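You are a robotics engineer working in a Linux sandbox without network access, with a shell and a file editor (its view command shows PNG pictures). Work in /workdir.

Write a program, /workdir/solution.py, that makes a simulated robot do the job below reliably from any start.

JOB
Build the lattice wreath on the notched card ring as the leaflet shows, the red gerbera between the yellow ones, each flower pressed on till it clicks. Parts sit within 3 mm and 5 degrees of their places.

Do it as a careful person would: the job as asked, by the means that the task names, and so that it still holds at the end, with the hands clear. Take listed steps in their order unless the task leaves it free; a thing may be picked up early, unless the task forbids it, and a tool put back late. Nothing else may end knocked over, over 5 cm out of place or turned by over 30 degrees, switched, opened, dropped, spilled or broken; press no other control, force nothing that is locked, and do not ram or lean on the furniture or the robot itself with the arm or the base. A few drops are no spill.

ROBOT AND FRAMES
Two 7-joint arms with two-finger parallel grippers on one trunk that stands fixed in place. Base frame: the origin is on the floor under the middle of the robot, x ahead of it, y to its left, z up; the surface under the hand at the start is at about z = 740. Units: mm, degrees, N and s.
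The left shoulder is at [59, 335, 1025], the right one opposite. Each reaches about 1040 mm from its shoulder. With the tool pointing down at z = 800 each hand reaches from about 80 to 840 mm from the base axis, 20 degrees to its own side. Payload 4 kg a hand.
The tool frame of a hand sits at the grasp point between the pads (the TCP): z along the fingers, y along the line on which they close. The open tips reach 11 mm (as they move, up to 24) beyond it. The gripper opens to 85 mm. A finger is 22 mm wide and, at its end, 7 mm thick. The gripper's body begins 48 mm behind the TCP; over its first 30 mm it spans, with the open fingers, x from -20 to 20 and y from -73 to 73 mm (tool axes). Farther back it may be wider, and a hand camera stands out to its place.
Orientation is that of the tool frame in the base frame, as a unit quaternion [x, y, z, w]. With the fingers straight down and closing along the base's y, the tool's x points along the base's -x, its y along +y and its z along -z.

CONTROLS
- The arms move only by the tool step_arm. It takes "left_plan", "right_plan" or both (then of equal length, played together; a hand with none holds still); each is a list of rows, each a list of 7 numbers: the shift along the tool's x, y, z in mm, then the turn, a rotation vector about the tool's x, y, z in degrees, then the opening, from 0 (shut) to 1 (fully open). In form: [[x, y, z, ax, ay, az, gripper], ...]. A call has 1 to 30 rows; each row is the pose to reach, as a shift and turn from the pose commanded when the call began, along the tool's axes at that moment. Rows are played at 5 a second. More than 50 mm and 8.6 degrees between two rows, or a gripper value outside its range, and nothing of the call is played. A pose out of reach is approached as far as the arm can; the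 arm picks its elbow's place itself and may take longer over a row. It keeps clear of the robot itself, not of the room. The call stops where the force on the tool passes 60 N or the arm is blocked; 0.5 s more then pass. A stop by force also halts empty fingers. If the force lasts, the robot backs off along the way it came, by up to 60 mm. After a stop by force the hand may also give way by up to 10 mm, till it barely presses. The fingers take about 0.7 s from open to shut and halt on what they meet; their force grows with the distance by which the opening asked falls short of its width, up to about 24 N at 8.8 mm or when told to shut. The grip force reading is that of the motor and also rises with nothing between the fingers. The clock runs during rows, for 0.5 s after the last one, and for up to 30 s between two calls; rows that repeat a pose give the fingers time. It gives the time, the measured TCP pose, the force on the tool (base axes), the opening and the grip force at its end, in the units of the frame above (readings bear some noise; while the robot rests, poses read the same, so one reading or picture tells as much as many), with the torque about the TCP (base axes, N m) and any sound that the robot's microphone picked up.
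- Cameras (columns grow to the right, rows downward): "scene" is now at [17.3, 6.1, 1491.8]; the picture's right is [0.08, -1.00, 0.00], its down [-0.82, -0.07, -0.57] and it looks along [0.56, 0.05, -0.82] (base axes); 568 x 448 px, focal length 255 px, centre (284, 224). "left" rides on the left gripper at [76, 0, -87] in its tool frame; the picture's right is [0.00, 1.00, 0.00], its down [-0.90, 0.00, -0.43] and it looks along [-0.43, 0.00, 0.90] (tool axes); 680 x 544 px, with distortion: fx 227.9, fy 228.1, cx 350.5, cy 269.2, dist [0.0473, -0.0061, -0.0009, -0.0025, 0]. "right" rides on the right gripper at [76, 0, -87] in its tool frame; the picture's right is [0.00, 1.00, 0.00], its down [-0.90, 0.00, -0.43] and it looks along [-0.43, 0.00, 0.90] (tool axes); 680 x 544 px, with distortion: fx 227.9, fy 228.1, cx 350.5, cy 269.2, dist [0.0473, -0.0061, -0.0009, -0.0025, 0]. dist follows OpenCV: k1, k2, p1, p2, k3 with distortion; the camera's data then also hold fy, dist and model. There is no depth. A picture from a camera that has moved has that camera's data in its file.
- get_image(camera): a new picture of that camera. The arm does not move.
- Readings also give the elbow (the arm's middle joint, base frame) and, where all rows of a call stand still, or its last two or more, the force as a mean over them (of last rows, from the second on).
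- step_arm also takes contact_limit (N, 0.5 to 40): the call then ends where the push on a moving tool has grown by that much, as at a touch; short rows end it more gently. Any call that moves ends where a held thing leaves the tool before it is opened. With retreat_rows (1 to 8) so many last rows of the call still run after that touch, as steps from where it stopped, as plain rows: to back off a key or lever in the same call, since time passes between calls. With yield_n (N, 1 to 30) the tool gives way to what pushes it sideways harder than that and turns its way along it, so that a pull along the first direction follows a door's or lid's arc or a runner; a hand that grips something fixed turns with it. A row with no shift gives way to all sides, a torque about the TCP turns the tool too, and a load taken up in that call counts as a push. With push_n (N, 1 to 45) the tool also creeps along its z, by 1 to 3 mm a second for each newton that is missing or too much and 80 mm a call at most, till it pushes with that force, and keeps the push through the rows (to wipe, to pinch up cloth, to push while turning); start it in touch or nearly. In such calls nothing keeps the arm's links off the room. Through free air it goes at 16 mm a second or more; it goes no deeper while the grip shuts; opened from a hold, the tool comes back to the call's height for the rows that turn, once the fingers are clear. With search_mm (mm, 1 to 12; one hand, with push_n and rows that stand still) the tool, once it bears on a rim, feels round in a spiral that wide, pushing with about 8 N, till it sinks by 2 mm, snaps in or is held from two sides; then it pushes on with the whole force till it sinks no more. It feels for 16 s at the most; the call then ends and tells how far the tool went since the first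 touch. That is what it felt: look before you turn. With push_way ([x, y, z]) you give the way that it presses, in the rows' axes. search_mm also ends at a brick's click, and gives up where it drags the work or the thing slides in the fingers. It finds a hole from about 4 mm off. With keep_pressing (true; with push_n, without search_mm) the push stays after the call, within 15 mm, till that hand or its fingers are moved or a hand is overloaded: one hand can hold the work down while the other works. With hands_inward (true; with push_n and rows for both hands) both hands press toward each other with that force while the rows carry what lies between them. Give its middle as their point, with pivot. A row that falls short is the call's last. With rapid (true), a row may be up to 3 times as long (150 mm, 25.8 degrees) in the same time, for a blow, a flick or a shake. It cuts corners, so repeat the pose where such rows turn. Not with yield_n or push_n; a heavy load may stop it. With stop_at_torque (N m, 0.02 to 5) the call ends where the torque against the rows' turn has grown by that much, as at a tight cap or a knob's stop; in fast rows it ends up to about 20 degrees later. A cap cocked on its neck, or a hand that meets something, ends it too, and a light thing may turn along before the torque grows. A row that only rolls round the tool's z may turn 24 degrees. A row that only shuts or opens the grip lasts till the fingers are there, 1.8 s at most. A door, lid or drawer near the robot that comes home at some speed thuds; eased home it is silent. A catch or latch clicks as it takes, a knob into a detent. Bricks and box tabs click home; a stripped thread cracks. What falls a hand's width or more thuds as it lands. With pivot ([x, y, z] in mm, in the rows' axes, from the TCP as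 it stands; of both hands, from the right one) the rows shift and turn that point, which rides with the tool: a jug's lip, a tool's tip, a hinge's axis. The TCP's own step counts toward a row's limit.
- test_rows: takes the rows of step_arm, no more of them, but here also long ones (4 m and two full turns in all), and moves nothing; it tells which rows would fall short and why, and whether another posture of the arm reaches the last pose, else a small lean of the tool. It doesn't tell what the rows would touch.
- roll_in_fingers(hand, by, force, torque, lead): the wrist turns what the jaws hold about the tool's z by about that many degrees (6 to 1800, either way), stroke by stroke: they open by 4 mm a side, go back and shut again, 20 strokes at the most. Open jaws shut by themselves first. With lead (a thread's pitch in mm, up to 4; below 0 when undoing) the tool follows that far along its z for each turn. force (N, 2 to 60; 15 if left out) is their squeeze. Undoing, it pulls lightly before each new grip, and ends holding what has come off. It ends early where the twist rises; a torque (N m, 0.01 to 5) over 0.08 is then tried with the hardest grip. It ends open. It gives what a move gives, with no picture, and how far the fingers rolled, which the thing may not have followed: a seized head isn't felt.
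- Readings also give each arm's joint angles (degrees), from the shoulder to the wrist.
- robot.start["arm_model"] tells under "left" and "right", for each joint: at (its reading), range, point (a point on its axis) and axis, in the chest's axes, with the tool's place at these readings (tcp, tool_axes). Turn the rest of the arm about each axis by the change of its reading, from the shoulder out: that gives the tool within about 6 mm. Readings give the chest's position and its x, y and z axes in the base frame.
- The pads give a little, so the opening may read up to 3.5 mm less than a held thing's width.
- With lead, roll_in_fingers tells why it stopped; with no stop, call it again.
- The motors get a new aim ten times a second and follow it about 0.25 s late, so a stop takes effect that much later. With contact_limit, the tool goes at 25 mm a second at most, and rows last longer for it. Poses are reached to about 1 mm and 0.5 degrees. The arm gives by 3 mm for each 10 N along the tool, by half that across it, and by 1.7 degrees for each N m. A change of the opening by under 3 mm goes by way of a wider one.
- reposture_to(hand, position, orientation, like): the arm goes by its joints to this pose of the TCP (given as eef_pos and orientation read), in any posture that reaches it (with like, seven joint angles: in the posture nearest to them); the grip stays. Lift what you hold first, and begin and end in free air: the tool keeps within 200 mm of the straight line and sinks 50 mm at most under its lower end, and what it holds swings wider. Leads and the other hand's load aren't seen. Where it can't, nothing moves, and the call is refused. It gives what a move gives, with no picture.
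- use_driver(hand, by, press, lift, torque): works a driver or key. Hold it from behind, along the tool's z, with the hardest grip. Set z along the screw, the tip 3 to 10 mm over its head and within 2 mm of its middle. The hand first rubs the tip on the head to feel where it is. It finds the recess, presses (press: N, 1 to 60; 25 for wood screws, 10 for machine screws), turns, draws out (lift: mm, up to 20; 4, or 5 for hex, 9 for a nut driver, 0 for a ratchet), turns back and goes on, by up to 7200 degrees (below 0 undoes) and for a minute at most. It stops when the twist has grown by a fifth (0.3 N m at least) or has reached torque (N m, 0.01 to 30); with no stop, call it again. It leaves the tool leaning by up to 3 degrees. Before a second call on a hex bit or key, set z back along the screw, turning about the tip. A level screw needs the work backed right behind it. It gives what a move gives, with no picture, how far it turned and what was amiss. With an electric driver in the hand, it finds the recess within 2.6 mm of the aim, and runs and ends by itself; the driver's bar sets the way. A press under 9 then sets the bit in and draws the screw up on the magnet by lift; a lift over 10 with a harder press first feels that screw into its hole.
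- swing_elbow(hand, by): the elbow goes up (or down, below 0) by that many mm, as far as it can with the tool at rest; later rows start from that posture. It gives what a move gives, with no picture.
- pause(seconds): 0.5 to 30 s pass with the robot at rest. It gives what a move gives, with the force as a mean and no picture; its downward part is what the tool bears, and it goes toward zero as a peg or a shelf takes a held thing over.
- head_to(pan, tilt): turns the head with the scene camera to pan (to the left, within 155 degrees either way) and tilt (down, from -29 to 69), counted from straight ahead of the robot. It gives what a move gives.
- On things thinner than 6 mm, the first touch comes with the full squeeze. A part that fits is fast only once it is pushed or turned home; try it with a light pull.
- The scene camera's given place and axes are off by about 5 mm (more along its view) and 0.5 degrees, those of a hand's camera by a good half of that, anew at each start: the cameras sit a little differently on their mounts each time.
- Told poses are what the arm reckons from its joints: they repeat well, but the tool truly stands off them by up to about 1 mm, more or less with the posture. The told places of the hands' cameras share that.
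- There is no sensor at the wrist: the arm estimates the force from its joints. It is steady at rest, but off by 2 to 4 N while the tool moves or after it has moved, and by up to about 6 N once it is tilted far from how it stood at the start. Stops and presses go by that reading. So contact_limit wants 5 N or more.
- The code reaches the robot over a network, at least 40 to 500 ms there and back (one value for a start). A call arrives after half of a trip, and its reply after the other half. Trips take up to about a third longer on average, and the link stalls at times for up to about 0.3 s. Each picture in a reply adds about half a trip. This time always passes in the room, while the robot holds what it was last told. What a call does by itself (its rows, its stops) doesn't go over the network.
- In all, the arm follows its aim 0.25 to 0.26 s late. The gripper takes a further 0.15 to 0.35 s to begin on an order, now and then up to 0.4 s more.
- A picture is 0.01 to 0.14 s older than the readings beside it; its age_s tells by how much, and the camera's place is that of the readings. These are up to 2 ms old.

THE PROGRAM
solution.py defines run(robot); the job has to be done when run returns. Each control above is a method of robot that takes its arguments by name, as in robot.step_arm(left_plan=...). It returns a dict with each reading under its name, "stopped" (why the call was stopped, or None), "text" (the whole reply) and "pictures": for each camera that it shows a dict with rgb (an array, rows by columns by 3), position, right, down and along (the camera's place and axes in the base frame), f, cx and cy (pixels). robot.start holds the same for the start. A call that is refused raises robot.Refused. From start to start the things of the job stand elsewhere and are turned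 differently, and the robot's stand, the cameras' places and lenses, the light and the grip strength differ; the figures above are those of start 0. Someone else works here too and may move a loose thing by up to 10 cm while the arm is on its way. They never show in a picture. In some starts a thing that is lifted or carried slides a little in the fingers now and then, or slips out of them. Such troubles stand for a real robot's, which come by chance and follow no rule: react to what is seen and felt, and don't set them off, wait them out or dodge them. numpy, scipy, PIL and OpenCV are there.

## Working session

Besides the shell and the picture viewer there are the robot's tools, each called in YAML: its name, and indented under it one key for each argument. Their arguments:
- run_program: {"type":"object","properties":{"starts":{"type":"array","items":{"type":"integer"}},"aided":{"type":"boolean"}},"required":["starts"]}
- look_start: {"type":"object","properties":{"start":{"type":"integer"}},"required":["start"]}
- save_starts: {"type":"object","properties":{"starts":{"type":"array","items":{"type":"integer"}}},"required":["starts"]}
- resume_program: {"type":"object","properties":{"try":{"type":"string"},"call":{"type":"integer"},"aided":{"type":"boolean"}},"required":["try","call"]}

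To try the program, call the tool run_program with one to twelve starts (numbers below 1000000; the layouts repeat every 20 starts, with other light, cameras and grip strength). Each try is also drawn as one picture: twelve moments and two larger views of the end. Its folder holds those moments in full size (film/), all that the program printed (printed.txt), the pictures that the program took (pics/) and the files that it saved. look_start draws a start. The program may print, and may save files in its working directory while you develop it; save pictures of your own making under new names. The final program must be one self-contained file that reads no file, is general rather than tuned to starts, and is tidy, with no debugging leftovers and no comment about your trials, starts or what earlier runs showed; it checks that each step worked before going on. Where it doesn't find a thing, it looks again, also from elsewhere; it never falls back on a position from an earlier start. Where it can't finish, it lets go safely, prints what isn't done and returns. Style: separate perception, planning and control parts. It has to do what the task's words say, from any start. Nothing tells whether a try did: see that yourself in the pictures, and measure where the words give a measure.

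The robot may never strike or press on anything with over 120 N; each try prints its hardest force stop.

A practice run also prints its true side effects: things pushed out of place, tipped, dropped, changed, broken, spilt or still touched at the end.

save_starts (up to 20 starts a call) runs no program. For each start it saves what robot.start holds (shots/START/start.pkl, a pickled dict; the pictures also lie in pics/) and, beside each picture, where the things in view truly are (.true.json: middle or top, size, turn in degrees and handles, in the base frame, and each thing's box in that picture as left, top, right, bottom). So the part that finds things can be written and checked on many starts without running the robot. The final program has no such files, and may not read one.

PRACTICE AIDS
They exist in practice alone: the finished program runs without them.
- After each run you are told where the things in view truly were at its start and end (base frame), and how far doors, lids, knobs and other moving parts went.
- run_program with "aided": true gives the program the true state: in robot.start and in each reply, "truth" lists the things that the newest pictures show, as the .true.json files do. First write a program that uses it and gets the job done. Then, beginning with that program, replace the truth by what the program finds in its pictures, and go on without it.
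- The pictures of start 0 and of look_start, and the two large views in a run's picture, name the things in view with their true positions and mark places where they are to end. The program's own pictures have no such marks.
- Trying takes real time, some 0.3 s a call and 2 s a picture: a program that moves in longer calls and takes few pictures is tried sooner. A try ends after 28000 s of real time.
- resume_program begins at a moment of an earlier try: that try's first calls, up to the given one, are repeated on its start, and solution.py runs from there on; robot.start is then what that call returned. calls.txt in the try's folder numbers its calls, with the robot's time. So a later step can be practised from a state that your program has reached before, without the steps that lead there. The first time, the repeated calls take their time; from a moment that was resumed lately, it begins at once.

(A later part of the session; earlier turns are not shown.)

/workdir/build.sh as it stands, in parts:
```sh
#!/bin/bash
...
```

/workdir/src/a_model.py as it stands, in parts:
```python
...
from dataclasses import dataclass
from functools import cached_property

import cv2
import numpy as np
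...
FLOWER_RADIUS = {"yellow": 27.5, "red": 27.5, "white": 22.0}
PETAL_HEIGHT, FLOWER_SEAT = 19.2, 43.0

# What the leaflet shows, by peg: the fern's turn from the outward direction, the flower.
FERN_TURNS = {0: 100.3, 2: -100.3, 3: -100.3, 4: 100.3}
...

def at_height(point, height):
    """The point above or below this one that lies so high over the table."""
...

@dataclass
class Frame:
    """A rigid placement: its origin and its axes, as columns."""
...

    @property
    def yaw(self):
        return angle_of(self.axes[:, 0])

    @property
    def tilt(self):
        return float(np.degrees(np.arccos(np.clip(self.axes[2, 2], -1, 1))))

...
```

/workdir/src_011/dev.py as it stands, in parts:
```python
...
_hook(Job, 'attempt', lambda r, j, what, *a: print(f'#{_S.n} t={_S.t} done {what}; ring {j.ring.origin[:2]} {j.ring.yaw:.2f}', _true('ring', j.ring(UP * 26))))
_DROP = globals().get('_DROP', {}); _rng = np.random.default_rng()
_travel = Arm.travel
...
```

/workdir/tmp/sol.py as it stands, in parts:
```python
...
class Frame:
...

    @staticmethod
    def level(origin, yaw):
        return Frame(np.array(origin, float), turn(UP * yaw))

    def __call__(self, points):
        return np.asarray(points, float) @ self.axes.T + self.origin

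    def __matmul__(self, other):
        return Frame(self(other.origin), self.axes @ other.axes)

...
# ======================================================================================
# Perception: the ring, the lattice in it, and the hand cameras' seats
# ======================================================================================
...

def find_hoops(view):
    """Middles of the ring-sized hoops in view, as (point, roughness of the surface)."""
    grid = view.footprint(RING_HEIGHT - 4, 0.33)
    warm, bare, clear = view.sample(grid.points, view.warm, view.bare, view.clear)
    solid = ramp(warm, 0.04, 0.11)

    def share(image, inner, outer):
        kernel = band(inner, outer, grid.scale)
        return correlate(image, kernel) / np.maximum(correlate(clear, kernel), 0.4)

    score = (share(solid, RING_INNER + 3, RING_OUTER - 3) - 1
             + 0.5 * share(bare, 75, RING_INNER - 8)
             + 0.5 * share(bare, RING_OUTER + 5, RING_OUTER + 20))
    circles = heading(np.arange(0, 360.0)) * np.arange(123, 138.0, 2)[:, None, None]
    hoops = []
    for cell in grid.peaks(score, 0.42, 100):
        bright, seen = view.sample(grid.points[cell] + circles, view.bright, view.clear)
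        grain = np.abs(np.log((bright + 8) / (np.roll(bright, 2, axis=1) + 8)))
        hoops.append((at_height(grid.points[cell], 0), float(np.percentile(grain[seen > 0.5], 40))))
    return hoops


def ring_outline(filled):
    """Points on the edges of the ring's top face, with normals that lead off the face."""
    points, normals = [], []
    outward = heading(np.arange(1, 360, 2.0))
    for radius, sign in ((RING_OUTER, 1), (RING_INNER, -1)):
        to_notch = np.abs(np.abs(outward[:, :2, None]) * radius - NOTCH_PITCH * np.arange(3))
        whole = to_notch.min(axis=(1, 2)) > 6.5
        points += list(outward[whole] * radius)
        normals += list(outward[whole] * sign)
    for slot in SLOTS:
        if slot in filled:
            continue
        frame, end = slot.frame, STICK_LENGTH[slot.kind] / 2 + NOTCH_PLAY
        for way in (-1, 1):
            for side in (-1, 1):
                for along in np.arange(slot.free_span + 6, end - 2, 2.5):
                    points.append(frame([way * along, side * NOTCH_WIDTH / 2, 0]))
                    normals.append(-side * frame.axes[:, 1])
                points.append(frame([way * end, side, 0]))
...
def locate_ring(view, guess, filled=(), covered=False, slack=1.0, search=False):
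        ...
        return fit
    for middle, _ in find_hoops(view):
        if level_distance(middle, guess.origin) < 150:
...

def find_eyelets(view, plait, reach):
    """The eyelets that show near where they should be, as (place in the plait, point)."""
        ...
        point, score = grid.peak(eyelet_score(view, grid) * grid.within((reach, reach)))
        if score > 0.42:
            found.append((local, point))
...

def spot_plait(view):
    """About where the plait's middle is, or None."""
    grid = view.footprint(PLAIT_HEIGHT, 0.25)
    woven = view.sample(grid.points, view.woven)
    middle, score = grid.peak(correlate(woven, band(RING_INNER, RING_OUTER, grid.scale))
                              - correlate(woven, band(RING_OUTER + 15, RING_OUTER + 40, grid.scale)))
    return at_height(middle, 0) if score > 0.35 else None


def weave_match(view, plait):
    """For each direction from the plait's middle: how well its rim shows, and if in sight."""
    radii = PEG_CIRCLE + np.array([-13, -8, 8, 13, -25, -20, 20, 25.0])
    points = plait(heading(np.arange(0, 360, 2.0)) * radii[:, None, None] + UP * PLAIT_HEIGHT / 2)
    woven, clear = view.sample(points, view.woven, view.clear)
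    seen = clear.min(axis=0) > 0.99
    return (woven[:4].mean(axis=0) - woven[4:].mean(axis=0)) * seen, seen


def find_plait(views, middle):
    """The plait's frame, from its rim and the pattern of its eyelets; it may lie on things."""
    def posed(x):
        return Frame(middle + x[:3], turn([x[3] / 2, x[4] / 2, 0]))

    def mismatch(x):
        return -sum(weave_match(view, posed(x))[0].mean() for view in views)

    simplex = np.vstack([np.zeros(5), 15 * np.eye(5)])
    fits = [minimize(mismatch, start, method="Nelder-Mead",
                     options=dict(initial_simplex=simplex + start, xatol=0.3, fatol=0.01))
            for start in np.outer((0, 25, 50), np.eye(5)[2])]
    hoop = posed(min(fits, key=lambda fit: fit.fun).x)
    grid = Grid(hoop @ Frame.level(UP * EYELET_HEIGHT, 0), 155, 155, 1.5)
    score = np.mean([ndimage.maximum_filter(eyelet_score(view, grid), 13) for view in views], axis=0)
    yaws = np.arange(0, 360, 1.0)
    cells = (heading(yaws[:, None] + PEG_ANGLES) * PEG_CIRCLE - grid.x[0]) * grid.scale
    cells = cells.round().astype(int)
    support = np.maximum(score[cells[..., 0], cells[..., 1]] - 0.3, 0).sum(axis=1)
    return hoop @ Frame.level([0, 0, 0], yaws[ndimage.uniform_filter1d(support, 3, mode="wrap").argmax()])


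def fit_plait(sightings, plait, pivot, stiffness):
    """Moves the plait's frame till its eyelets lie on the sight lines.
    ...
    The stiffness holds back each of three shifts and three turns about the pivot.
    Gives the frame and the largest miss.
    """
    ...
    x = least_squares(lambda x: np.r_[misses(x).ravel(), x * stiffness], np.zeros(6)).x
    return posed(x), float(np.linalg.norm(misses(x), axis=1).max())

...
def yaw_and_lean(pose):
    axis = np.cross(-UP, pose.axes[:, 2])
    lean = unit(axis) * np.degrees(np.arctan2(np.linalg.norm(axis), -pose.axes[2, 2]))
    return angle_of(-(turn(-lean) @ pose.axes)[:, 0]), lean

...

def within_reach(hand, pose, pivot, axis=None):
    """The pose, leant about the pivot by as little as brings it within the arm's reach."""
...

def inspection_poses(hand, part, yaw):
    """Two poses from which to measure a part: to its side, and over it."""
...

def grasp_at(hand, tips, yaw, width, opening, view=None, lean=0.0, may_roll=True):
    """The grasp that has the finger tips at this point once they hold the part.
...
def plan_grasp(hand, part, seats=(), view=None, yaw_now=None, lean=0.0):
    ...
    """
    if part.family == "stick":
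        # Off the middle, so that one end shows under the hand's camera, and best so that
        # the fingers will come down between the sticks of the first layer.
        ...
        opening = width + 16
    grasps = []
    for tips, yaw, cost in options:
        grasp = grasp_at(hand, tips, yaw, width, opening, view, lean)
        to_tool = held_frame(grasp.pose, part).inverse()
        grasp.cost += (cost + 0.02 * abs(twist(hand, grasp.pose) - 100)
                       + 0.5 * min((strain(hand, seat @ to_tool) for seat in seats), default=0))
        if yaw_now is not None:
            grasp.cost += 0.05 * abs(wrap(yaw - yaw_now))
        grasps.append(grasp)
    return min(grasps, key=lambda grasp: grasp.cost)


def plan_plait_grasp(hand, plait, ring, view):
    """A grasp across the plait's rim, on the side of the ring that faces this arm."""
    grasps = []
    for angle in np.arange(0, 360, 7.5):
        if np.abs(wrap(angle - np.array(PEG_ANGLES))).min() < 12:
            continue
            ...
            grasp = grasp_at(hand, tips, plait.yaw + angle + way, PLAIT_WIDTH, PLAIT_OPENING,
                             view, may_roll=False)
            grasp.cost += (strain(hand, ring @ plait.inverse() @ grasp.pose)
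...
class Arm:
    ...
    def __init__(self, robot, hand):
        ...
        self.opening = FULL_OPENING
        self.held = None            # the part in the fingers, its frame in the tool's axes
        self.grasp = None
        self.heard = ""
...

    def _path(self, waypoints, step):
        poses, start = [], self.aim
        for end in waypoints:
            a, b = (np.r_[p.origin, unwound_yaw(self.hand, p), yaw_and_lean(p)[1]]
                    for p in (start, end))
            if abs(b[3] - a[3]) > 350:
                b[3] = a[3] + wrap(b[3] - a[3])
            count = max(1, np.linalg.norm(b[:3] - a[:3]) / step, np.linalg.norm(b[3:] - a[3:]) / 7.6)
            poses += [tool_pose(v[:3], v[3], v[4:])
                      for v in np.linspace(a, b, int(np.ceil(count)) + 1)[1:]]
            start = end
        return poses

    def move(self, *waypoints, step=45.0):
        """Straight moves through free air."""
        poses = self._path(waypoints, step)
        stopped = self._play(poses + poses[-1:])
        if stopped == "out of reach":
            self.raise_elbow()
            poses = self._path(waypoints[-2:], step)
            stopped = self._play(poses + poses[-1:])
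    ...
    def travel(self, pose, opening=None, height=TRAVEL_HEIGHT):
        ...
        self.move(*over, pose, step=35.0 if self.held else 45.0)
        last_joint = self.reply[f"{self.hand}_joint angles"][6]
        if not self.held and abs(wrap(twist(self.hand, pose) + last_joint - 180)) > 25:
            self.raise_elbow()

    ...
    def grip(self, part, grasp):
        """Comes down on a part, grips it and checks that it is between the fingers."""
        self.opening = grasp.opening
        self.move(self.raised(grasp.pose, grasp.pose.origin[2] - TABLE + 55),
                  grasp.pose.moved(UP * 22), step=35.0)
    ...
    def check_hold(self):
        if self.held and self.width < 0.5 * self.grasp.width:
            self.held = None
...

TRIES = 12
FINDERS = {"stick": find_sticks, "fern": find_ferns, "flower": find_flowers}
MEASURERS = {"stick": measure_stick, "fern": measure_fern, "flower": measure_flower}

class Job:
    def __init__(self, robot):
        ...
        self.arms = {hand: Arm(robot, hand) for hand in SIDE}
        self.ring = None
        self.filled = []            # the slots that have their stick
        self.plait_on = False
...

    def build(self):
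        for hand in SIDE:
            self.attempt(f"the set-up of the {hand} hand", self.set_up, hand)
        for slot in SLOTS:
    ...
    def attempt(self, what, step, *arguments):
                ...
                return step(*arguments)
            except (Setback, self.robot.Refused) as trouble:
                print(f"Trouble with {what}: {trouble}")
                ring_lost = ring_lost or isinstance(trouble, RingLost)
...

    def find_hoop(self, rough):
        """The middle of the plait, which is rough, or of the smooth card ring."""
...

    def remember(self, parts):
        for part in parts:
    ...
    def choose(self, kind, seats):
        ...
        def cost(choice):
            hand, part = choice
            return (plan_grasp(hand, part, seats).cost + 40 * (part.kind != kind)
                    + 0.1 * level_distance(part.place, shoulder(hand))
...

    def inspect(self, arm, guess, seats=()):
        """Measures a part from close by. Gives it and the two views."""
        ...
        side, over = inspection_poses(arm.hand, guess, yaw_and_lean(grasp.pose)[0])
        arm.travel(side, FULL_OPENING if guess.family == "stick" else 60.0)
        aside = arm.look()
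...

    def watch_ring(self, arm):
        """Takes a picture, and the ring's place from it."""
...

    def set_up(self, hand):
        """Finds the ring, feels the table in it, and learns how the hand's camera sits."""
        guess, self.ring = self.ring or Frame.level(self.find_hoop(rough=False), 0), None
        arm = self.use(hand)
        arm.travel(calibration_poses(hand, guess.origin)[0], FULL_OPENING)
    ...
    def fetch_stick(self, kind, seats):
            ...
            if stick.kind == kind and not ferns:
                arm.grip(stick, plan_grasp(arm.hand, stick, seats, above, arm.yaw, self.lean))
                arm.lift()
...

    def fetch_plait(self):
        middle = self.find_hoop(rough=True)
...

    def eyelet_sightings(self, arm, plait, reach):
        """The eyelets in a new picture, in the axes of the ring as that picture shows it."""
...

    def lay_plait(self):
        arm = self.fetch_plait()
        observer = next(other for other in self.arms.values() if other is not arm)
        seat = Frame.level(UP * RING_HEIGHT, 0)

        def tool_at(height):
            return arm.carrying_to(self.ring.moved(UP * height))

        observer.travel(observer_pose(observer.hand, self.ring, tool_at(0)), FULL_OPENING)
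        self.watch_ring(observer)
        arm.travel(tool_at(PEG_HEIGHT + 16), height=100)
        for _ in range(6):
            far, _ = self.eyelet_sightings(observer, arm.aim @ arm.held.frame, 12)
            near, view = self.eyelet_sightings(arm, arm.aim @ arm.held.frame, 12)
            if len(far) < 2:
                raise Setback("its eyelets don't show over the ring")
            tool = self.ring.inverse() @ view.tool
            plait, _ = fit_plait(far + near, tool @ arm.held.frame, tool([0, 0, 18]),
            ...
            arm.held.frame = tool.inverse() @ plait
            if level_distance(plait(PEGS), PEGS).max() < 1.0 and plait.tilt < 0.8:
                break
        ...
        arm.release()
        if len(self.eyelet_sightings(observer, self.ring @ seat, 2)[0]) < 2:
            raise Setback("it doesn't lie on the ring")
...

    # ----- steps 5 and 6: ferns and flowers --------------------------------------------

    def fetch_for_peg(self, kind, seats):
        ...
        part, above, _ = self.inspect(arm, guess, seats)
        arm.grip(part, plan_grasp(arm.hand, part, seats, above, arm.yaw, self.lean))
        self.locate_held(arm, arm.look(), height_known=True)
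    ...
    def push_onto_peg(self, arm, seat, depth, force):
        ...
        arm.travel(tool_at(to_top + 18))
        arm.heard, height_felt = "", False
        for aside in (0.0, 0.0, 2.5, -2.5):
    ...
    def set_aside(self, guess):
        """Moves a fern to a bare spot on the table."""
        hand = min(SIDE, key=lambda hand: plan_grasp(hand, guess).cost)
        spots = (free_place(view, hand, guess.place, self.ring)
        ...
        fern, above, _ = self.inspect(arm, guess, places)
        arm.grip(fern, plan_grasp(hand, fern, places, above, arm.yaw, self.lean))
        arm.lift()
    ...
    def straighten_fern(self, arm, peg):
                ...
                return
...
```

View /workdir/tmp/o.png

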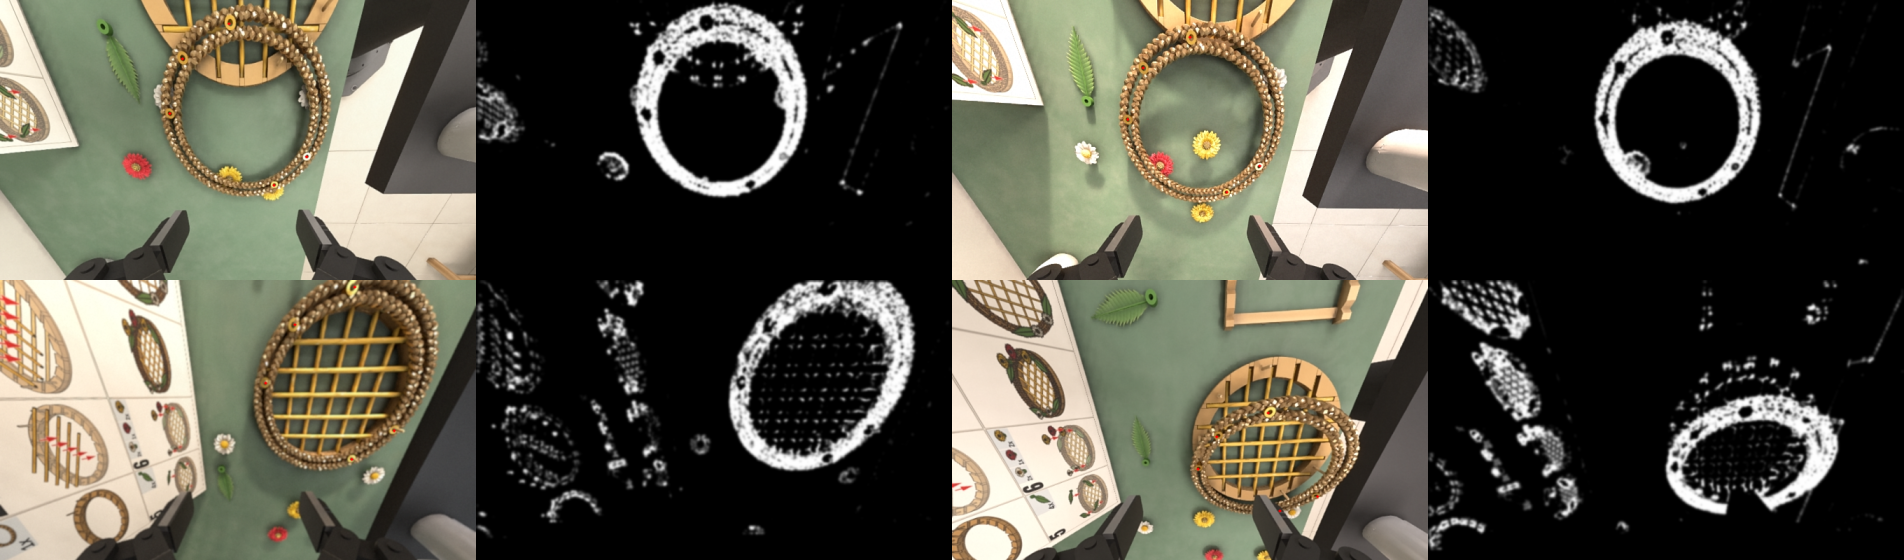

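```bash
cd /workdir; python3 - <<'E'
import sys; sys.path.insert(0,'/workdir')
from ed import *
# model
sub('a','''PETAL_HEIGHT, FLOWER_SEAT = 19.2, 43.0
''','''PETAL_HEIGHT, FLOWER_SEAT = 19.2, 43.0
LEAFLET_WIDTH, LEAFLET_HEIGHT, LEAFLET_LEAN = 420.0, 250.0, 35.0
''')
sub('a','''def at_height(point, height):''','''def swing(a, b):
    """The shortest turn, as a vector, that takes the direction a to b."""
    axis = np.cross(a, b)
    return unit(axis) * np.degrees(np.arctan2(np.linalg.norm(axis), a @ b))


def at_height(point, height):''')
# ring
between('c','def find_hoops(view):','def ring_outline(','''def find_hoops(view):
    """The middles of the ring-sized hoops in view, the clearest first."""
    grid = view.footprint(RING_HEIGHT - 4, 0.33)
    warm, bare, clear = view.sample(grid.points, view.warm, view.bare, view.clear)
    solid = ramp(warm, 0.04, 0.11)

    def share(image, inner, outer):
        kernel = band(inner, outer, grid.scale)
        return correlate(image, kernel) / np.maximum(correlate(clear, kernel), 0.4)

    score = (share(solid, RING_INNER + 3, RING_OUTER - 3) - 1
             + 0.5 * share(bare, 75, RING_INNER - 8)
             + 0.5 * share(bare, RING_OUTER + 5, RING_OUTER + 20))
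    return [at_height(grid.points[cell], 0) for cell in grid.peaks(score, 0.42, 100)]


def spot_ring(view):
    """About where the bare ring is, or None. Unlike the plait, it is smooth."""
    circles = heading(np.arange(0, 360.0)) * np.arange(123, 138.0, 2)[:, None, None]
    for middle in find_hoops(view):
        bright, seen = view.sample(at_height(middle, RING_HEIGHT - 4) + circles,
                                   view.bright, view.clear)
        grain = np.abs(np.log((bright + 8) / (np.roll(bright, 2, axis=1) + 8)))
        if np.percentile(grain[seen > 0.5], 40) < 0.028:
            return Frame.level(middle, 0)
    return None


def spot_leaflet(view):
    """The middle of the leaflet's lower edge, x pointing behind it, or None."""
    grid = view.footprint(0, 0.2)
    bare = view.sample(grid.points, view.bare)
    x, y = np.mgrid[-55:56, -55:56] / grid.scale

    def best_at(yaw):
        c, s, _ = heading(yaw)
        behind, beside = x * c + y * s, np.abs(y * c - x * s) - LEAFLET_WIDTH / 2
        table = [(np.abs(behind + 15) < 15) & (beside < 0),
                 (np.abs(behind - 15) < 15) & (np.abs(beside - 20) < 20)]
        paper = [(np.abs(behind - 25) < 25) & (beside < 0) & (beside > -w) for w in (40, np.inf)]
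        kernel = sum(a / a.sum() - b / b.sum() for a, b in zip(table, paper)) / 2
        point, score = grid.peak(correlate(bare, kernel))
        return Frame.level(point, yaw), score

    leaflet, score = max(map(best_at, np.arange(-30, 31, 2.0)), key=lambda found: found[1])
    return leaflet if score > 0.6 else None


''')
sub('c','for middle, _ in find_hoops(view):','for middle in find_hoops(view):')
sub('c',"# Perception: the ring, the lattice in it, and the hand cameras' seats","# Perception: the leaflet, the ring, the lattice in it, and the hand cameras' seats")
# plait
between('d','def spot_plait(view):','def fit_plait(','''def spot_plait(view):
    """About where the plait is, or None."""
    grid = view.footprint(PLAIT_HEIGHT, 0.25)
    woven = view.sample(grid.points, view.woven)
    on_rim, around = (correlate(woven, band(inner, inner + 28, grid.scale))
                      for inner in (RING_INNER, RING_OUTER + 15))
    middle, score = grid.peak(on_rim - around)
    return Frame.level(at_height(middle, 0), 0) if score > 0.35 else None


def fit_woven_rim(views, guess):
    """The place and tilt of the plait's rim, which may lie on other things."""
    radii = PEG_CIRCLE + np.array([-13, -8, 8, 13, -25, -20, 20, 25.0])
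    circles = heading(np.arange(0, 360, 2.0)) * radii[:, None, None] + UP * PLAIT_HEIGHT / 2

    def posed(x):
        return guess.moved(x[:3], [x[3] / 2, x[4] / 2, 0])

    def mismatch(x):
        samples = (view.sample(posed(x)(circles), view.woven, view.clear) for view in views)
        return sum(((woven[4:] - woven[:4]) * clear.min(axis=0)).mean() for woven, clear in samples)

    simplex = np.vstack([np.zeros(5), 15 * np.eye(5)])
    fits = [minimize(mismatch, start, method="Nelder-Mead",
                     options=dict(initial_simplex=simplex + start, xatol=0.3, fatol=0.01))
            for start in np.outer((0, 25, 50), np.eye(5)[2])]
    return posed(min(fits, key=lambda fit: fit.fun).x)


def turn_to_eyelets(views, rim):
    """The rim's frame, turned till the pattern of the eyelets matches."""
    grid = Grid(rim @ Frame.level(UP * EYELET_HEIGHT, 0), 155, 155, 1.5)
    score = np.mean([ndimage.maximum_filter(eyelet_score(view, grid), 13) for view in views], axis=0)
    yaws = np.arange(0, 360, 1.0)
    cells = (heading(yaws[:, None] + PEG_ANGLES) * PEG_CIRCLE - grid.x[0]) * grid.scale
    cells = cells.round().astype(int)
    support = np.maximum(score[cells[..., 0], cells[..., 1]] - 0.3, 0).sum(axis=1)
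    support = ndimage.uniform_filter1d(support, 3, mode="wrap")
    return rim @ Frame.level([0, 0, 0], yaws[support.argmax()])


def measure_plait(views, guess):
    """The plait's frame, from two views, or None."""
    plait = turn_to_eyelets(views, fit_woven_rim(views, guess))
    sightings = [(local, view.camera.origin, point)
                 for view in views for local, point in find_eyelets(view, plait, 6, least=0.33)]
    while len(sightings) >= 4:
        fitted, misses = fit_plait(sightings, plait, plait.origin, [0.05] * 3 + [0.2, 0.2, 0.01])
        if misses.max() < 1.5:
            lies_flat = fitted(PEGS)[:, 2].max() < TABLE + 4
            return Frame.level(at_height(fitted.origin, 0), fitted.yaw) if lies_flat else fitted
        del sightings[misses.argmax()]
    return None


''')
sub('d','def find_eyelets(view, plait, reach):','def find_eyelets(view, plait, reach, least=0.42):')
sub('d','if score > 0.42:','if score > least:')
sub('d','Gives the frame and the largest miss.','Gives the frame and the misses.')
sub('d','return posed(x), float(np.linalg.norm(misses(x), axis=1).max())','return posed(x), np.linalg.norm(misses(x), axis=1)')
# planning
sub('e','''    axis = np.cross(-UP, pose.axes[:, 2])
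    lean = unit(axis) * np.degrees(np.arctan2(np.linalg.norm(axis), -pose.axes[2, 2]))
''','''    lean = swing(-UP, pose.axes[:, 2])
''')
sub('e','''def within_reach(hand, pose, pivot, axis=None):''','''def leaflet_distance(leaflet, points):
    """How far the nearest of these points is from the leaflet and its stand."""
    if leaflet is None:
        return np.inf
    x, y, z = np.moveaxis(leaflet.inverse()(points), -1, 0)
    c, s, _ = heading(LEAFLET_LEAN)
    return np.max([z * s - x * c, np.abs(y) - LEAFLET_WIDTH / 2, z - LEAFLET_HEIGHT], axis=0).min()


def crowding(leaflet, pose, opening):
    """A cost for bringing the fingers, their knuckles or the camera near the leaflet."""
    half, tip = opening / 2, tip_reach(opening)
    outline = [(x, way * y, z) for way in (-1, 1) for xs, y, z in
               (((-12, 12), half + 9, tip), ((-20, 20), half + 34, tip - 50), ((-45, 100), 30, -78))
               for x in xs]
    return 10 * max(0, 12 - leaflet_distance(leaflet, pose(outline)))


def within_reach(hand, pose, pivot, axis=None):''')
between('e','def inspection_poses(hand, part, yaw):','@dataclass\nclass Grasp','''def inspection_poses(hand, part, yaw, leaflet, other_side):
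    """Two poses from which to measure a part: to its side, and over it."""
    def cost(pose):
        hidden = leaflet_distance(leaflet, np.linspace(pose(CAMERA_PLACE), part.ends, 20)[:-1]) < 0
        return (strain(hand, pose) + crowding(leaflet, pose, FULL_OPENING) + 200 * hidden
                + 0.2 * pose.origin[0])

    height, back = (185.0, 60) if part.family == "stick" else (85.0, 36)
    eye = part.place - heading(yaw) * back
    best, other = sorted((look_pose(hand, eye + heading(yaw + way) * (40 + height / 2), height, yaw)
                          for way in (-90, 90)), key=cost)
    return (other if other_side and cost(other) < cost(best) + 100 else best,
            look_pose(hand, eye, height, yaw))


''')
between('e','def grasp_at(','    if part.family == "stick":\n        # Off','''def grasp_at(hand, tips, yaw, width, opening, view=None, lean=0.0, up=UP, may_roll=True):
    """The grasp that has the finger tips at this point once they hold the part.

    The tool stands along the part's up. It leans from there toward the robot by the given
    angle, and further if its reach needs it.
    """
    first = tool_pose(tips + up * tip_reach(width), yaw, swing(UP, up))
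    first = first.turned_about(tips, [0, -lean, 0])
    poses = [within_reach(hand, first, tips, first.axes[:, 1])]
    if may_roll:
        poses.append(within_reach(hand, first, tips))
    costs = [strain(hand, pose) + 300 * abs(pose.axes[:, 1] @ up) for pose in poses]
    pose = poses[int(np.argmin(costs))]
    dip = 6 * abs(pose.axes[2, 0]) + (width / 2 + 7) * abs(pose.axes[2, 1])
    pose = pose.moved(UP * max(0, TABLE + 0.3 + dip - tips[2]))
    clutter = finger_clutter(view, pose, width, opening) if view else 0
    return Grasp(pose, opening, width, min(costs) + 200 * clutter)


def plan_grasp(hand, part, seats, leaflet, view=None, lean=0.0):
    """The easiest grasp for taking a stick, fern or flower to one of these seats.

    The view, from where the hand is now, shows what is in the way of the fingers.
    """
''')
between('e','    grasps = []\n    for tips, yaw, cost in options:','def plan_plait_grasp','''    grasps = []
    for tips, yaw, cost in options:
        for more in (0, 8, 16):
            grasp = grasp_at(hand, tips, yaw, width, opening, view, lean + more)
            to_tool = held_frame(grasp.pose, part).inverse()
            crowded = crowding(leaflet, grasp.pose, opening)
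            grasp.cost += (cost + crowded + 0.02 * abs(twist(hand, grasp.pose) - 100)
                           + 0.5 * min(strain(hand, seat @ to_tool) for seat in seats))
            if view:
                grasp.cost += 0.05 * abs(wrap(yaw - yaw_and_lean(view.tool)[0]))
            grasps.append(grasp)
            if not crowded:
                break
    return min(grasps, key=lambda grasp: grasp.cost)


''')
sub('e','''                             view, may_roll=False)''','''                             view, up=plait.axes[:, 2], may_roll=False)''')
# control
between('f','    def _path(self, waypoints, step):','    def move(','''    def _path(self, waypoints, step):
        def numbers(pose):
            return np.r_[pose.origin, unwound_yaw(self.hand, pose), yaw_and_lean(pose)[1]]

        poses, a = [], numbers(self.aim)
        a[3] += 360 * SIDE[self.hand] * round(self.twist_excess / 360)
        for b in map(numbers, waypoints):
            if abs(b[3] - a[3]) > 350:
                b[3] = a[3] + wrap(b[3] - a[3])
            count = max(1, np.linalg.norm(b[:3] - a[:3]) / step, np.linalg.norm(b[3:] - a[3:]) / 7.6)
            poses += [tool_pose(v[:3], v[3], v[4:])
                      for v in np.linspace(a, b, int(np.ceil(count)) + 1)[1:]]
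            a = b
        return poses

''')
sub('f','''    @property
    def clicked(self):''','''    @property
    def twist_excess(self):
        """By how much the last joint is turned farther than the tool's pose suggests."""
        return 180 - self.reply[f"{self.hand}_joint angles"][6] - twist(self.hand, self.aim)

    @property
    def clicked(self):''')
sub('f','''        last_joint = self.reply[f"{self.hand}_joint angles"][6]
        if not self.held and abs(wrap(twist(self.hand, pose) + last_joint - 180)) > 25:
''','''        if not self.held and abs(wrap(self.twist_excess)) > 25:
''')
sub('f','''        self.opening = grasp.opening
        self.move(self.raised(''','''        self.opening, self.heard = grasp.opening, ""
        self.move(self.raised(''')
sub('f','if self.held and self.width < 0.5 * self.grasp.width:','if self.held and self.width < 0.5 * self.grasp.width and not self.clicked:')
sub('f','''        if stopped == "out of reach":
            self.raise_elbow()
''','''        if stopped == "out of reach":
            self.raise_elbow()
''')
E
grep -h "left the tool" runs/*/printed.txt | cut -c1-200; grep -h -c "snap" runs/010_start{0,3,9,12}/printed.txt; grep -h -o " \(thud\|snap\|click\|crack\)[a-z, ]*" runs/01*/printed.txt | sort | uniq -c
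```

```text
  #249 step_arm stopped in row 8 (right hand): the held thing left the tool; the commanded pose is now the measured one thud [([658.5, -115.7, 847.1], 0.0)]
  #339 step_arm stopped in row 2 (left hand): the held thing left the tool; the commanded pose is now the measured one None [([351.9, 547.5, 803.7], 0.0)]
Trouble with the plait: stopped in row 2 (left hand): the held thing left the tool; the commanded pose is now the measured one
5
5
5
5
     24  snap 
      1  thud 
```

```bash
cd /workdir; python3 - <<'E'
import sys; sys.path.insert(0,'/workdir')
from ed import *
sub('g','''TRIES = 12
''','''TRIES = 12
MISREADINGS = (ValueError, IndexError, cv2.error)       # what an odd picture may raise
''')
sub('g','''        self.ring = None
        self.filled''','''        self.ring = self.leaflet = None
        self.filled''')
sub('g','''    def build(self):
        for hand in SIDE:''','''    def build(self):
        self.attempt("the first look", self.look_round)
        for hand in SIDE:''')
sub('g','''            except (Setback, self.robot.Refused) as trouble:
                print(f"Trouble with {what}''','''            except (Setback, self.robot.Refused, *MISREADINGS) as trouble:
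                print(f"Trouble with {what}''')
between('g','    def find_hoop(self, rough):','    def remember(','''    def head_views(self):
        for hand in SIDE:
            self.rest(hand)
        for pan in (10, -20):
            self.robot.head_to(pan=pan, tilt=55)
            yield View(self.robot.get_image(camera="scene")["pictures"]["scene"])

    def search(self, spotter, near):
        """Looks with the head, then with the hands, till the spotter finds its thing."""
        views = chain(self.head_views(), self.overviews(np.array(near)))
        found = next(filter(None, map(spotter, views)), None)
        if not found:
            raise Setback("it is nowhere to be seen")
        return found

''')
sub('a','from functools import cached_property\n','from functools import cached_property\nfrom itertools import chain\n')
sub('g','return (plan_grasp(hand, part, seats).cost + 40','return (plan_grasp(hand, part, seats, self.leaflet).cost + 40')
between('g','    def inspect(self, arm, guess, seats=()):','        arm.travel(side,','''    def inspect(self, arm, guess, seats):
        """Measures a part from close by. Gives it and the two views."""
        grasp = plan_grasp(arm.hand, guess, seats, self.leaflet)
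        side, over = inspection_poses(arm.hand, guess, yaw_and_lean(grasp.pose)[0], self.leaflet,
                                      other_side=sum(map(guess.is_at, self.tried)) % 2)
        self.loose = [part for part in self.loose if not part.is_at(guess)]
        self.tried.append(guess)
        self.astray = guess.place
''')
sub('g','''    def watch_ring(self, arm):''','''    def grip(self, arm, part, seats, view):
        arm.grip(part, plan_grasp(arm.hand, part, seats, self.leaflet, view, self.lean))

    def watch_ring(self, arm):''')
sub('g','arm.grip(stick, plan_grasp(arm.hand, stick, seats, above, arm.yaw, self.lean))','self.grip(arm, stick, seats, above)')
sub('g','arm.grip(part, plan_grasp(arm.hand, part, seats, above, arm.yaw, self.lean))','self.grip(arm, part, seats, above)')
sub('g','arm.grip(fern, plan_grasp(hand, fern, places, above, arm.yaw, self.lean))','self.grip(arm, fern, places, above)')
sub('g','''            fern = Part("fern", frame.moved(UP * 2))
            arm.grip(fern, plan_grasp(arm.hand, fern, yaw_now=arm.yaw))
''','''            self.grip(arm, Part("fern", frame.moved(UP * 2)), [seat], view)
''')
sub('g','plan_grasp(hand, guess).cost)','plan_grasp(hand, guess, [guess.frame], self.leaflet).cost)')
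sub('g','''    def set_up(self, hand):
        """Finds the ring, feels the table in it, and learns how the hand's camera sits."""
        guess, self.ring = self.ring or Frame.level(self.find_hoop(rough=False), 0), None
''','''    def look_round(self):
        """Finds the leaflet, which stands tall enough to be in the hands' way."""
        self.leaflet = next(filter(None, map(spot_leaflet, self.head_views())), None)

    def set_up(self, hand):
        """Finds the ring, feels the table in it, and learns how the hand's camera sits."""
        guess, self.ring = self.ring or self.search(spot_ring, SURVEY_PLACES[2]), None
''')
between('g','    def fetch_plait(self):','    def eyelet_sightings(','''    def inspect_plait(self, guess):
        """Measures the plait from two places. Gives the arm, the frame and the last view."""
        # The two pegs that stand apart, between which the plait is best held, are on the left.
        arm = self.use(nearer_hand(guess.origin + [0, 250, 0]))
        views = []
        for shift in (65, -65):
            arm.travel(survey_pose(arm.hand, guess.origin + [shift, 0, 0]), FULL_OPENING)
            views.append(arm.look())
        plait = measure_plait(views, spot_plait(views[-1]) or guess)
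        if not plait:
            raise Setback("its eyelets don't show")
        return arm, plait, views[-1]

''')
sub('g','''    def lay_plait(self):
        arm = self.fetch_plait()
        observer = next(other for other in self.arms.values() if other is not arm)
        seat = Frame.level(UP * RING_HEIGHT, 0)
''','''    def lower_plait(self, arm):
        """Lines the held plait up over the pegs, as both hands see it, and lays it down."""
        observer = next(other for other in self.arms.values() if other is not arm)
''')
sub('g','if level_distance(plait(PEGS), PEGS).max() < 1.0 and plait.tilt < 0.8:','if level_distance(plait(PEGS), PEGS).max() < 1.2 and plait.tilt < 1.0:')
between('g','''        if len(self.eyelet_sightings(observer, self.ring @ seat, 2)[0]) < 2:''','    # ----- steps 5 and 6','''
    def lay_plait(self):
        guess = self.search(spot_plait, SURVEY_PLACES[3])
        for _ in range(3):
            arm, plait, view = self.inspect_plait(guess)
            if level_distance(plait.origin, self.ring.origin) < 20:
                self.update_ring(view)
            if np.linalg.norm(plait(PEGS) - self.ring(PEGS + UP * RING_HEIGHT), axis=1).max() < 6:
                self.plait_on = True
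                return
            arm.grip(Part("plait", plait), plan_plait_grasp(arm.hand, plait, self.ring, view))
            arm.lift()
            self.lower_plait(arm)
            guess = self.ring
        raise Setback("it doesn't lie on the ring")

''')
sub('g','arm.heard, height_felt = "", False','height_felt = False')
sub('f','''        if stopped == "out of reach":
            self.raise_elbow()
            poses''','''        if stopped == "out of reach" or (stopped and "left the tool" in stopped and not self.held):
            self.raise_elbow()
            poses''')
sub('dev','''_DROP = globals()''','''_hook(Job, 'inspect_plait', lambda r, j, g: print(f'  #{_S.n} plait', r[1].origin, 'yaw %.1f tilt %.1f' % (r[1].yaw, r[1].tilt), _true('plait', r[1](UP * 7)), 'off seat %.1f' % np.linalg.norm(r[1](PEGS) - j.ring(PEGS + UP * 20), axis=1).max()))
_fp = fit_plait
def fit_plait(s, p, pv, st):
    r = _fp(s, p, pv, st)
    if st[0] == 0.1: print(f'  #{_S.n} align n {len(s)} off {level_distance(r[0](PEGS), PEGS)} tilt {r[0].tilt:.2f} miss {r[1].max():.2f}')
    return r
_att = Job.attempt
def _attempt(j, what, *a):
    try: _att(j, what, *a)
    except Unfinished as e:
        if 'fern' not in what and 'flower' not in what: raise
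        print('Trouble: GAVE UP', what)
Job.attempt = _attempt
_DROP = globals()''')
E
sed -n '/def move/,/def raise_elbow/p' src/f_control.py; ./build.sh; python3 -c "import solution"; cat sm.sh
```

```text
    def move(self, *waypoints, step=45.0):
        """Straight moves through free air."""
        poses = self._path(waypoints, step)
        stopped = self._play(poses + poses[-1:])
        if stopped == "out of reach" or (stopped and "left the tool" in stopped and not self.held):
            self.raise_elbow()
            poses = self._path(waypoints[-2:], step)
            stopped = self._play(poses + poses[-1:])
        self.check_hold()
        if stopped:
            raise Setback(stopped)

    def raise_elbow(self):
#!/bin/bash
# troubles of each start of a run
for d in /workdir/runs/$1_start*; do echo "== $(basename $d)"; grep -E "^(Trouble|Stopped|The wreath|Traceback|Not |[A-Za-z]*Error)|thud" $d/printed.txt | cut -c1-150 | uniq -c; done
```

```bash
cd /workdir; python3 - <<'E'
import sys; sys.path.insert(0,'/workdir')
from ed import *
sub('f','''if stopped == "out of reach" or (stopped and "left the tool" in stopped and not self.held):''','''if stopped == "out of reach":''')
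sub('f','''            self.held = None
            raise Dropped''','''            self.held, self.opening = None, self.grasp.opening
            raise Dropped''')
E
./build.sh; cd tmp; export OMP_NUM_THREADS=1; python3 - <<'E'
from tl import *
def sc(view):
    grid = view.footprint(PLAIT_HEIGHT, 0.25)
    woven = view.sample(grid.points, view.woven)
    a,b = (correlate(woven, band(inner, inner + 28, grid.scale)) for inner in (RING_INNER, RING_OUTER + 15))
    m,s=grid.peak(a-b); return m,s,((a-b)*(level_distance(grid.points,m)>60)).max()
for s in range(20):
    v,T=start(s);v=v['scene'];m,a,b=sc(v);r=spot_ring(v);lf=spot_leaflet(v)
    print(s,(m-named(T,'plait')[0]['centre'])[:2],'%.2f %.2f'%(a,b),r and (r.origin-named(T,'ring')[0]['centre'])[:2],lf and (lf.origin,round(lf.yaw)))
E
```

```text
0 [-3.38 -3.61] 0.83 0.51 [-1.   -1.91] (array([719.9 , 129.41, 740.  ]), 0)
1 [-5.36 -5.83] 0.75 0.54 [-2.08 -0.42] (array([735.71,  43.75, 740.  ]), -6)
2 [-11.06   0.32] 0.82 0.64 [-5.74  2.56] (array([796.86, 143.18, 740.  ]), 0)
3 [-13.52  -3.81] 0.80 0.60 [-9.48  2.75] (array([778.25,  69.89, 740.  ]), -6)
4 [-10.53   0.48] 0.90 0.53 [-6.45  2.87] (array([693.65, -19.42, 740.  ]), 0)
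5 [-4.94 -2.92] 0.80 0.62 [-1.21  1.01] (array([721.07,  70.29, 740.  ]), -4)
6 [-5.23 -2.91] 0.90 0.78 [-5.8  -4.24] (array([656.94,  -8.98, 740.  ]), 0)
7 [ 8.25 -7.45] 0.88 0.56 [ 7.44 -5.56] (array([720.6 , -99.23, 740.  ]), 0)
8 [-9.77 -4.58] 0.81 0.60 [-8.16  4.74] (array([738.69,  37.21, 740.  ]), 0)
9 [-3.53 -0.69] 0.86 0.66 [-3.39  2.28] (array([712.64,  73.71, 740.  ]), 0)
10 [ 6.24 11.31] 0.86 0.65 [1.59 8.67] (array([742.54,  87.99, 740.  ]), -4)
11 [ 5.15 -4.67] 0.87 0.51 [9.67 3.43] (array([693.11, -42.12, 740.  ]), 0)
12 [-10.25  -5.56] 0.82 0.56 [-3.79  2.55] (array([836.98, 149.5 , 740.  ]), -6)
13 [ 7.97 11.06] 0.86 0.69 [ 7.28 10.78] (array([816.97,  96.51, 740.  ]), 0)
14 [1.88 3.82] 0.90 0.66 [-0.76 -1.69] (array([723.7 , 108.22, 740.  ]), 0)
15 [-5.69  2.88] 0.83 0.73 [-3.14  5.32] (array([784.93,  61.95, 740.  ]), 0)
16 [-3.78  6.65] 0.88 0.61 [-5.09  8.51] (array([731.86,  54.58, 740.  ]), 0)
17 [-9.93  6.41] 0.85 0.65 [-8.87  8.88] (array([809.2 ,  -4.48, 740.  ]), 4)
18 [-2.66 -1.45] 0.90 0.59 [-4.34 -1.07] (array([800.13,  40.55, 740.  ]), 0)
19 [ 0.09 -0.9 ] 0.90 0.72 [ 0.34 -1.22] (array([764.06, -38.41, 740.  ]), 0)
```

```bash
cd /workdir/tmp; export OMP_NUM_THREADS=1; python3 - <<'E'
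from tl import *
def sc(view):
    grid = view.footprint(PLAIT_HEIGHT, 0.25)
    woven = view.sample(grid.points, view.woven)
    a,b = (correlate(woven, band(inner, inner + 28, grid.scale)) for inner in (RING_INNER, RING_OUTER + 15))
    m,s=grid.peak(a-b); return m,s
for d in sorted(glob.glob('../runs/0[01][9012]_start*')):
    if not os.path.exists(d+'/log.pkl'): continue
    L=looks(d.split('/')[-1]);s=int(d.split('start')[-1]);pl=named(start(s)[1],'plait')[0]['centre'];good=[];bad=[]
    for l in L.values():
        T=named(l['truth'],'plait')
        if T: pl=T[0]['centre']
        if 'overviews' in l['where'] and len(good)+len(bad)<14:
            m,a=sc(V(l));ok=min(level_distance(m,pl),level_distance(m,RG(l).origin)+(0 if any('lay_plait' in k['where'] for k in L.values() if k['n']<l['n']) else 99))<30
            (good if ok else bad).append(round(a,2))
    print(d[8:],sorted(good)[:7],'| false',sorted(bad)[-3:])
E
```

```text
009_start0 [0.1, 0.11, 0.44, 0.44, 0.44, 0.52, 0.52] | false [0.05, 0.14]
009_start19 [0.35, 0.38, 0.41, 0.54, 0.63, 0.64] | false [0.05, 0.05, 0.08]
010_start0 [0.2, 0.41, 0.72] | false [0.12, 0.14, 0.15]
010_start12 [0.41, 0.48] | false [0.06, 0.06, 0.15]
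010_start14 [] | false [0.04, 0.05, 0.19]
010_start2 [0.24, 0.27, 0.46, 0.72] | false [0.04, 0.2, 0.23]
010_start3 [0.67] | false [0.02, 0.02, 0.05]
010_start5 [0.24, 0.77, 0.87] | false [0.05, 0.08, 0.11]
010_start8 [] | false [0.07, 0.07, 0.07]
010_start9 [0.25, 0.38, 0.63] | false [0.04, 0.04, 0.06]
011_start1 [0.21, 0.25] | false [0.06, 0.07, 0.07]
011_start2 [0.28] | false [0.04, 0.05, 0.23]
011_start4 [] | false []
011_start5 [] | false [0.04, 0.04, 0.08]
011_start6 [0.74, 0.74, 0.74, 0.74, 0.75, 0.75, 0.75] | false [0.08, 0.1, 0.13]
011_start8 [0.25, 0.35, 0.38] | false [0.06, 0.39, 0.39]
```

```bash
cd /workdir; python3 - <<'E'
import sys; sys.path.insert(0,'/workdir')
from ed import *
between('g','    def search(self, spotter, near):','    def remember(','''    @staticmethod
    def search(spotter, views):
        """Goes from view to view till the spotter finds its thing."""
        found = next(filter(None, map(spotter, views)), None)
        if not found:
            raise Setback("it is nowhere to be seen")
        return found

''')
sub('g','''        guess, self.ring = self.ring or self.search(spot_ring, SURVEY_PLACES[2]), None
''','''        wide_views = chain(self.head_views(), self.overviews(SURVEY_PLACES[2]))
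        guess, self.ring = self.ring or self.search(spot_ring, wide_views), None
''')
sub('g','''        guess = self.search(spot_plait, SURVEY_PLACES[3])
        for _ in range(3):
''','''        near = SURVEY_PLACES[3] if self.astray is None else self.astray
        guess = self.search(spot_plait, self.overviews(near))
        for _ in range(3):
            self.astray = guess.origin
''')
E
./build.sh dev "_DROP={'stick':.06,'plait':.45,'fern':.35,'flower':.45}"; python3 -c "import solution"; cat > tmp/undefined.py <<'E'
import ast,sys,builtins
src=open(sys.argv[1]).read();t=ast.parse(src)
names=set(dir(builtins))
for n in ast.walk(t):
    if isinstance(n,(ast.FunctionDef,ast.ClassDef)): names.add(n.name)
    elif isinstance(n,ast.alias): names.add((n.asname or n.name).split('.')[0])
import symtable
top=symtable.symtable(src,'x','exec');G={s.get_name() for s in top.get_symbols() if s.is_assigned() or s.is_imported() or s.is_namespace()}|set(dir(builtins));used=set()
def walk(tb):
    for s in tb.get_symbols():
        if s.is_referenced() and (s.is_global() or tb is top):
            used.add(s.get_name())
            if s.get_name() not in G: print('undefined',s.get_name(),'in',tb.get_name())
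        if tb.get_type()=='function' and s.is_local() and not s.is_referenced() and s.get_name() not in('_','self') and not any(s.get_name() in [x.get_name() for x in c.get_symbols()] for c in tb.get_children()): print('unused local',s.get_name(),'in',tb.get_name())
    for c in tb.get_children(): walk(c)
walk(top);print('unused globals',sorted(G-used-set(dir(builtins))))
attrs={n.attr for n in ast.walk(t) if isinstance(n,ast.Attribute) and isinstance(n.ctx,ast.Load)}
print('unused methods',[f.name for c in t.body if isinstance(c,ast.ClassDef) for f in c.body if isinstance(f,ast.FunctionDef) and f.name not in attrs and f.name[:2]!='__'])
print('long lines',[i+1 for i,l in enumerate(src.split('\n')) if len(l)>100])
E
python3 tmp/undefined.py tmp/sol.py
```

```text
unused local .0 in genexpr
unused local .0 in genexpr
unused local .0 in genexpr
unused local pixels in sample
unused local side in clear
unused local y0 in clear
unused local y1 in clear
unused local z0 in clear
unused local z1 in clear
unused local .0 in genexpr
unused local .0 in genexpr
unused local .0 in genexpr
unused local .0 in genexpr
unused local .0 in genexpr
unused local .0 in genexpr
unused local along in evidence
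unused local lift in evidence
unused local y in evidence
unused local .0 in genexpr
unused local guess in calibrate_mount
unused local .0 in genexpr
unused local .0 in genexpr
unused local .0 in genexpr
unused local .0 in genexpr
unused local .0 in genexpr
unused local end in genexpr
unused local .0 in genexpr
unused local .0 in genexpr
unused local x in find_ferns
unused local y in find_ferns
unused local .0 in genexpr
unused local image in rim_strength
unused local .0 in genexpr
unused local angles in score
unused local .0 in genexpr
unused local .0 in genexpr
unused local .0 in genexpr
unused local .0 in genexpr
unused local .0 in genexpr
unused local .0 in genexpr
unused local mismatch in fit_woven_rim
unused local simplex in fit_woven_rim
unused local .0 in genexpr
unused local .0 in genexpr
unused local .0 in genexpr
unused local half in crowding
unused local tip in crowding
unused local .0 in genexpr
unused local depth in share
unused local y in share
unused local .0 in genexpr
unused local frame in spun
unused local hand in easiest_seat
unused local held in easiest_seat
unused local tool_now in easiest_seat
unused local .0 in genexpr
unused local height in travel
unused local .0 in genexpr
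unused local .0 in genexpr
unused local .0 in genexpr
unused local .0 in genexpr
unused local before in candidates
unused local astray in candidates
unused local kinds in known
unused local .0 in genexpr
unused local covered in fetch_stick
unused local to_ring in eyelet_sightings
unused local .0 in genexpr
unused local .0 in genexpr
unused local .0 in genexpr
unused globals ['Slot', 'run']
unused methods []
long lines [747, 1090, 1511, 1543, 1750, 1782, 1867]
```

```bash
cd /workdir; sed -i "/unused local/d" tmp/undefined.py
```

```text
(no output)
```

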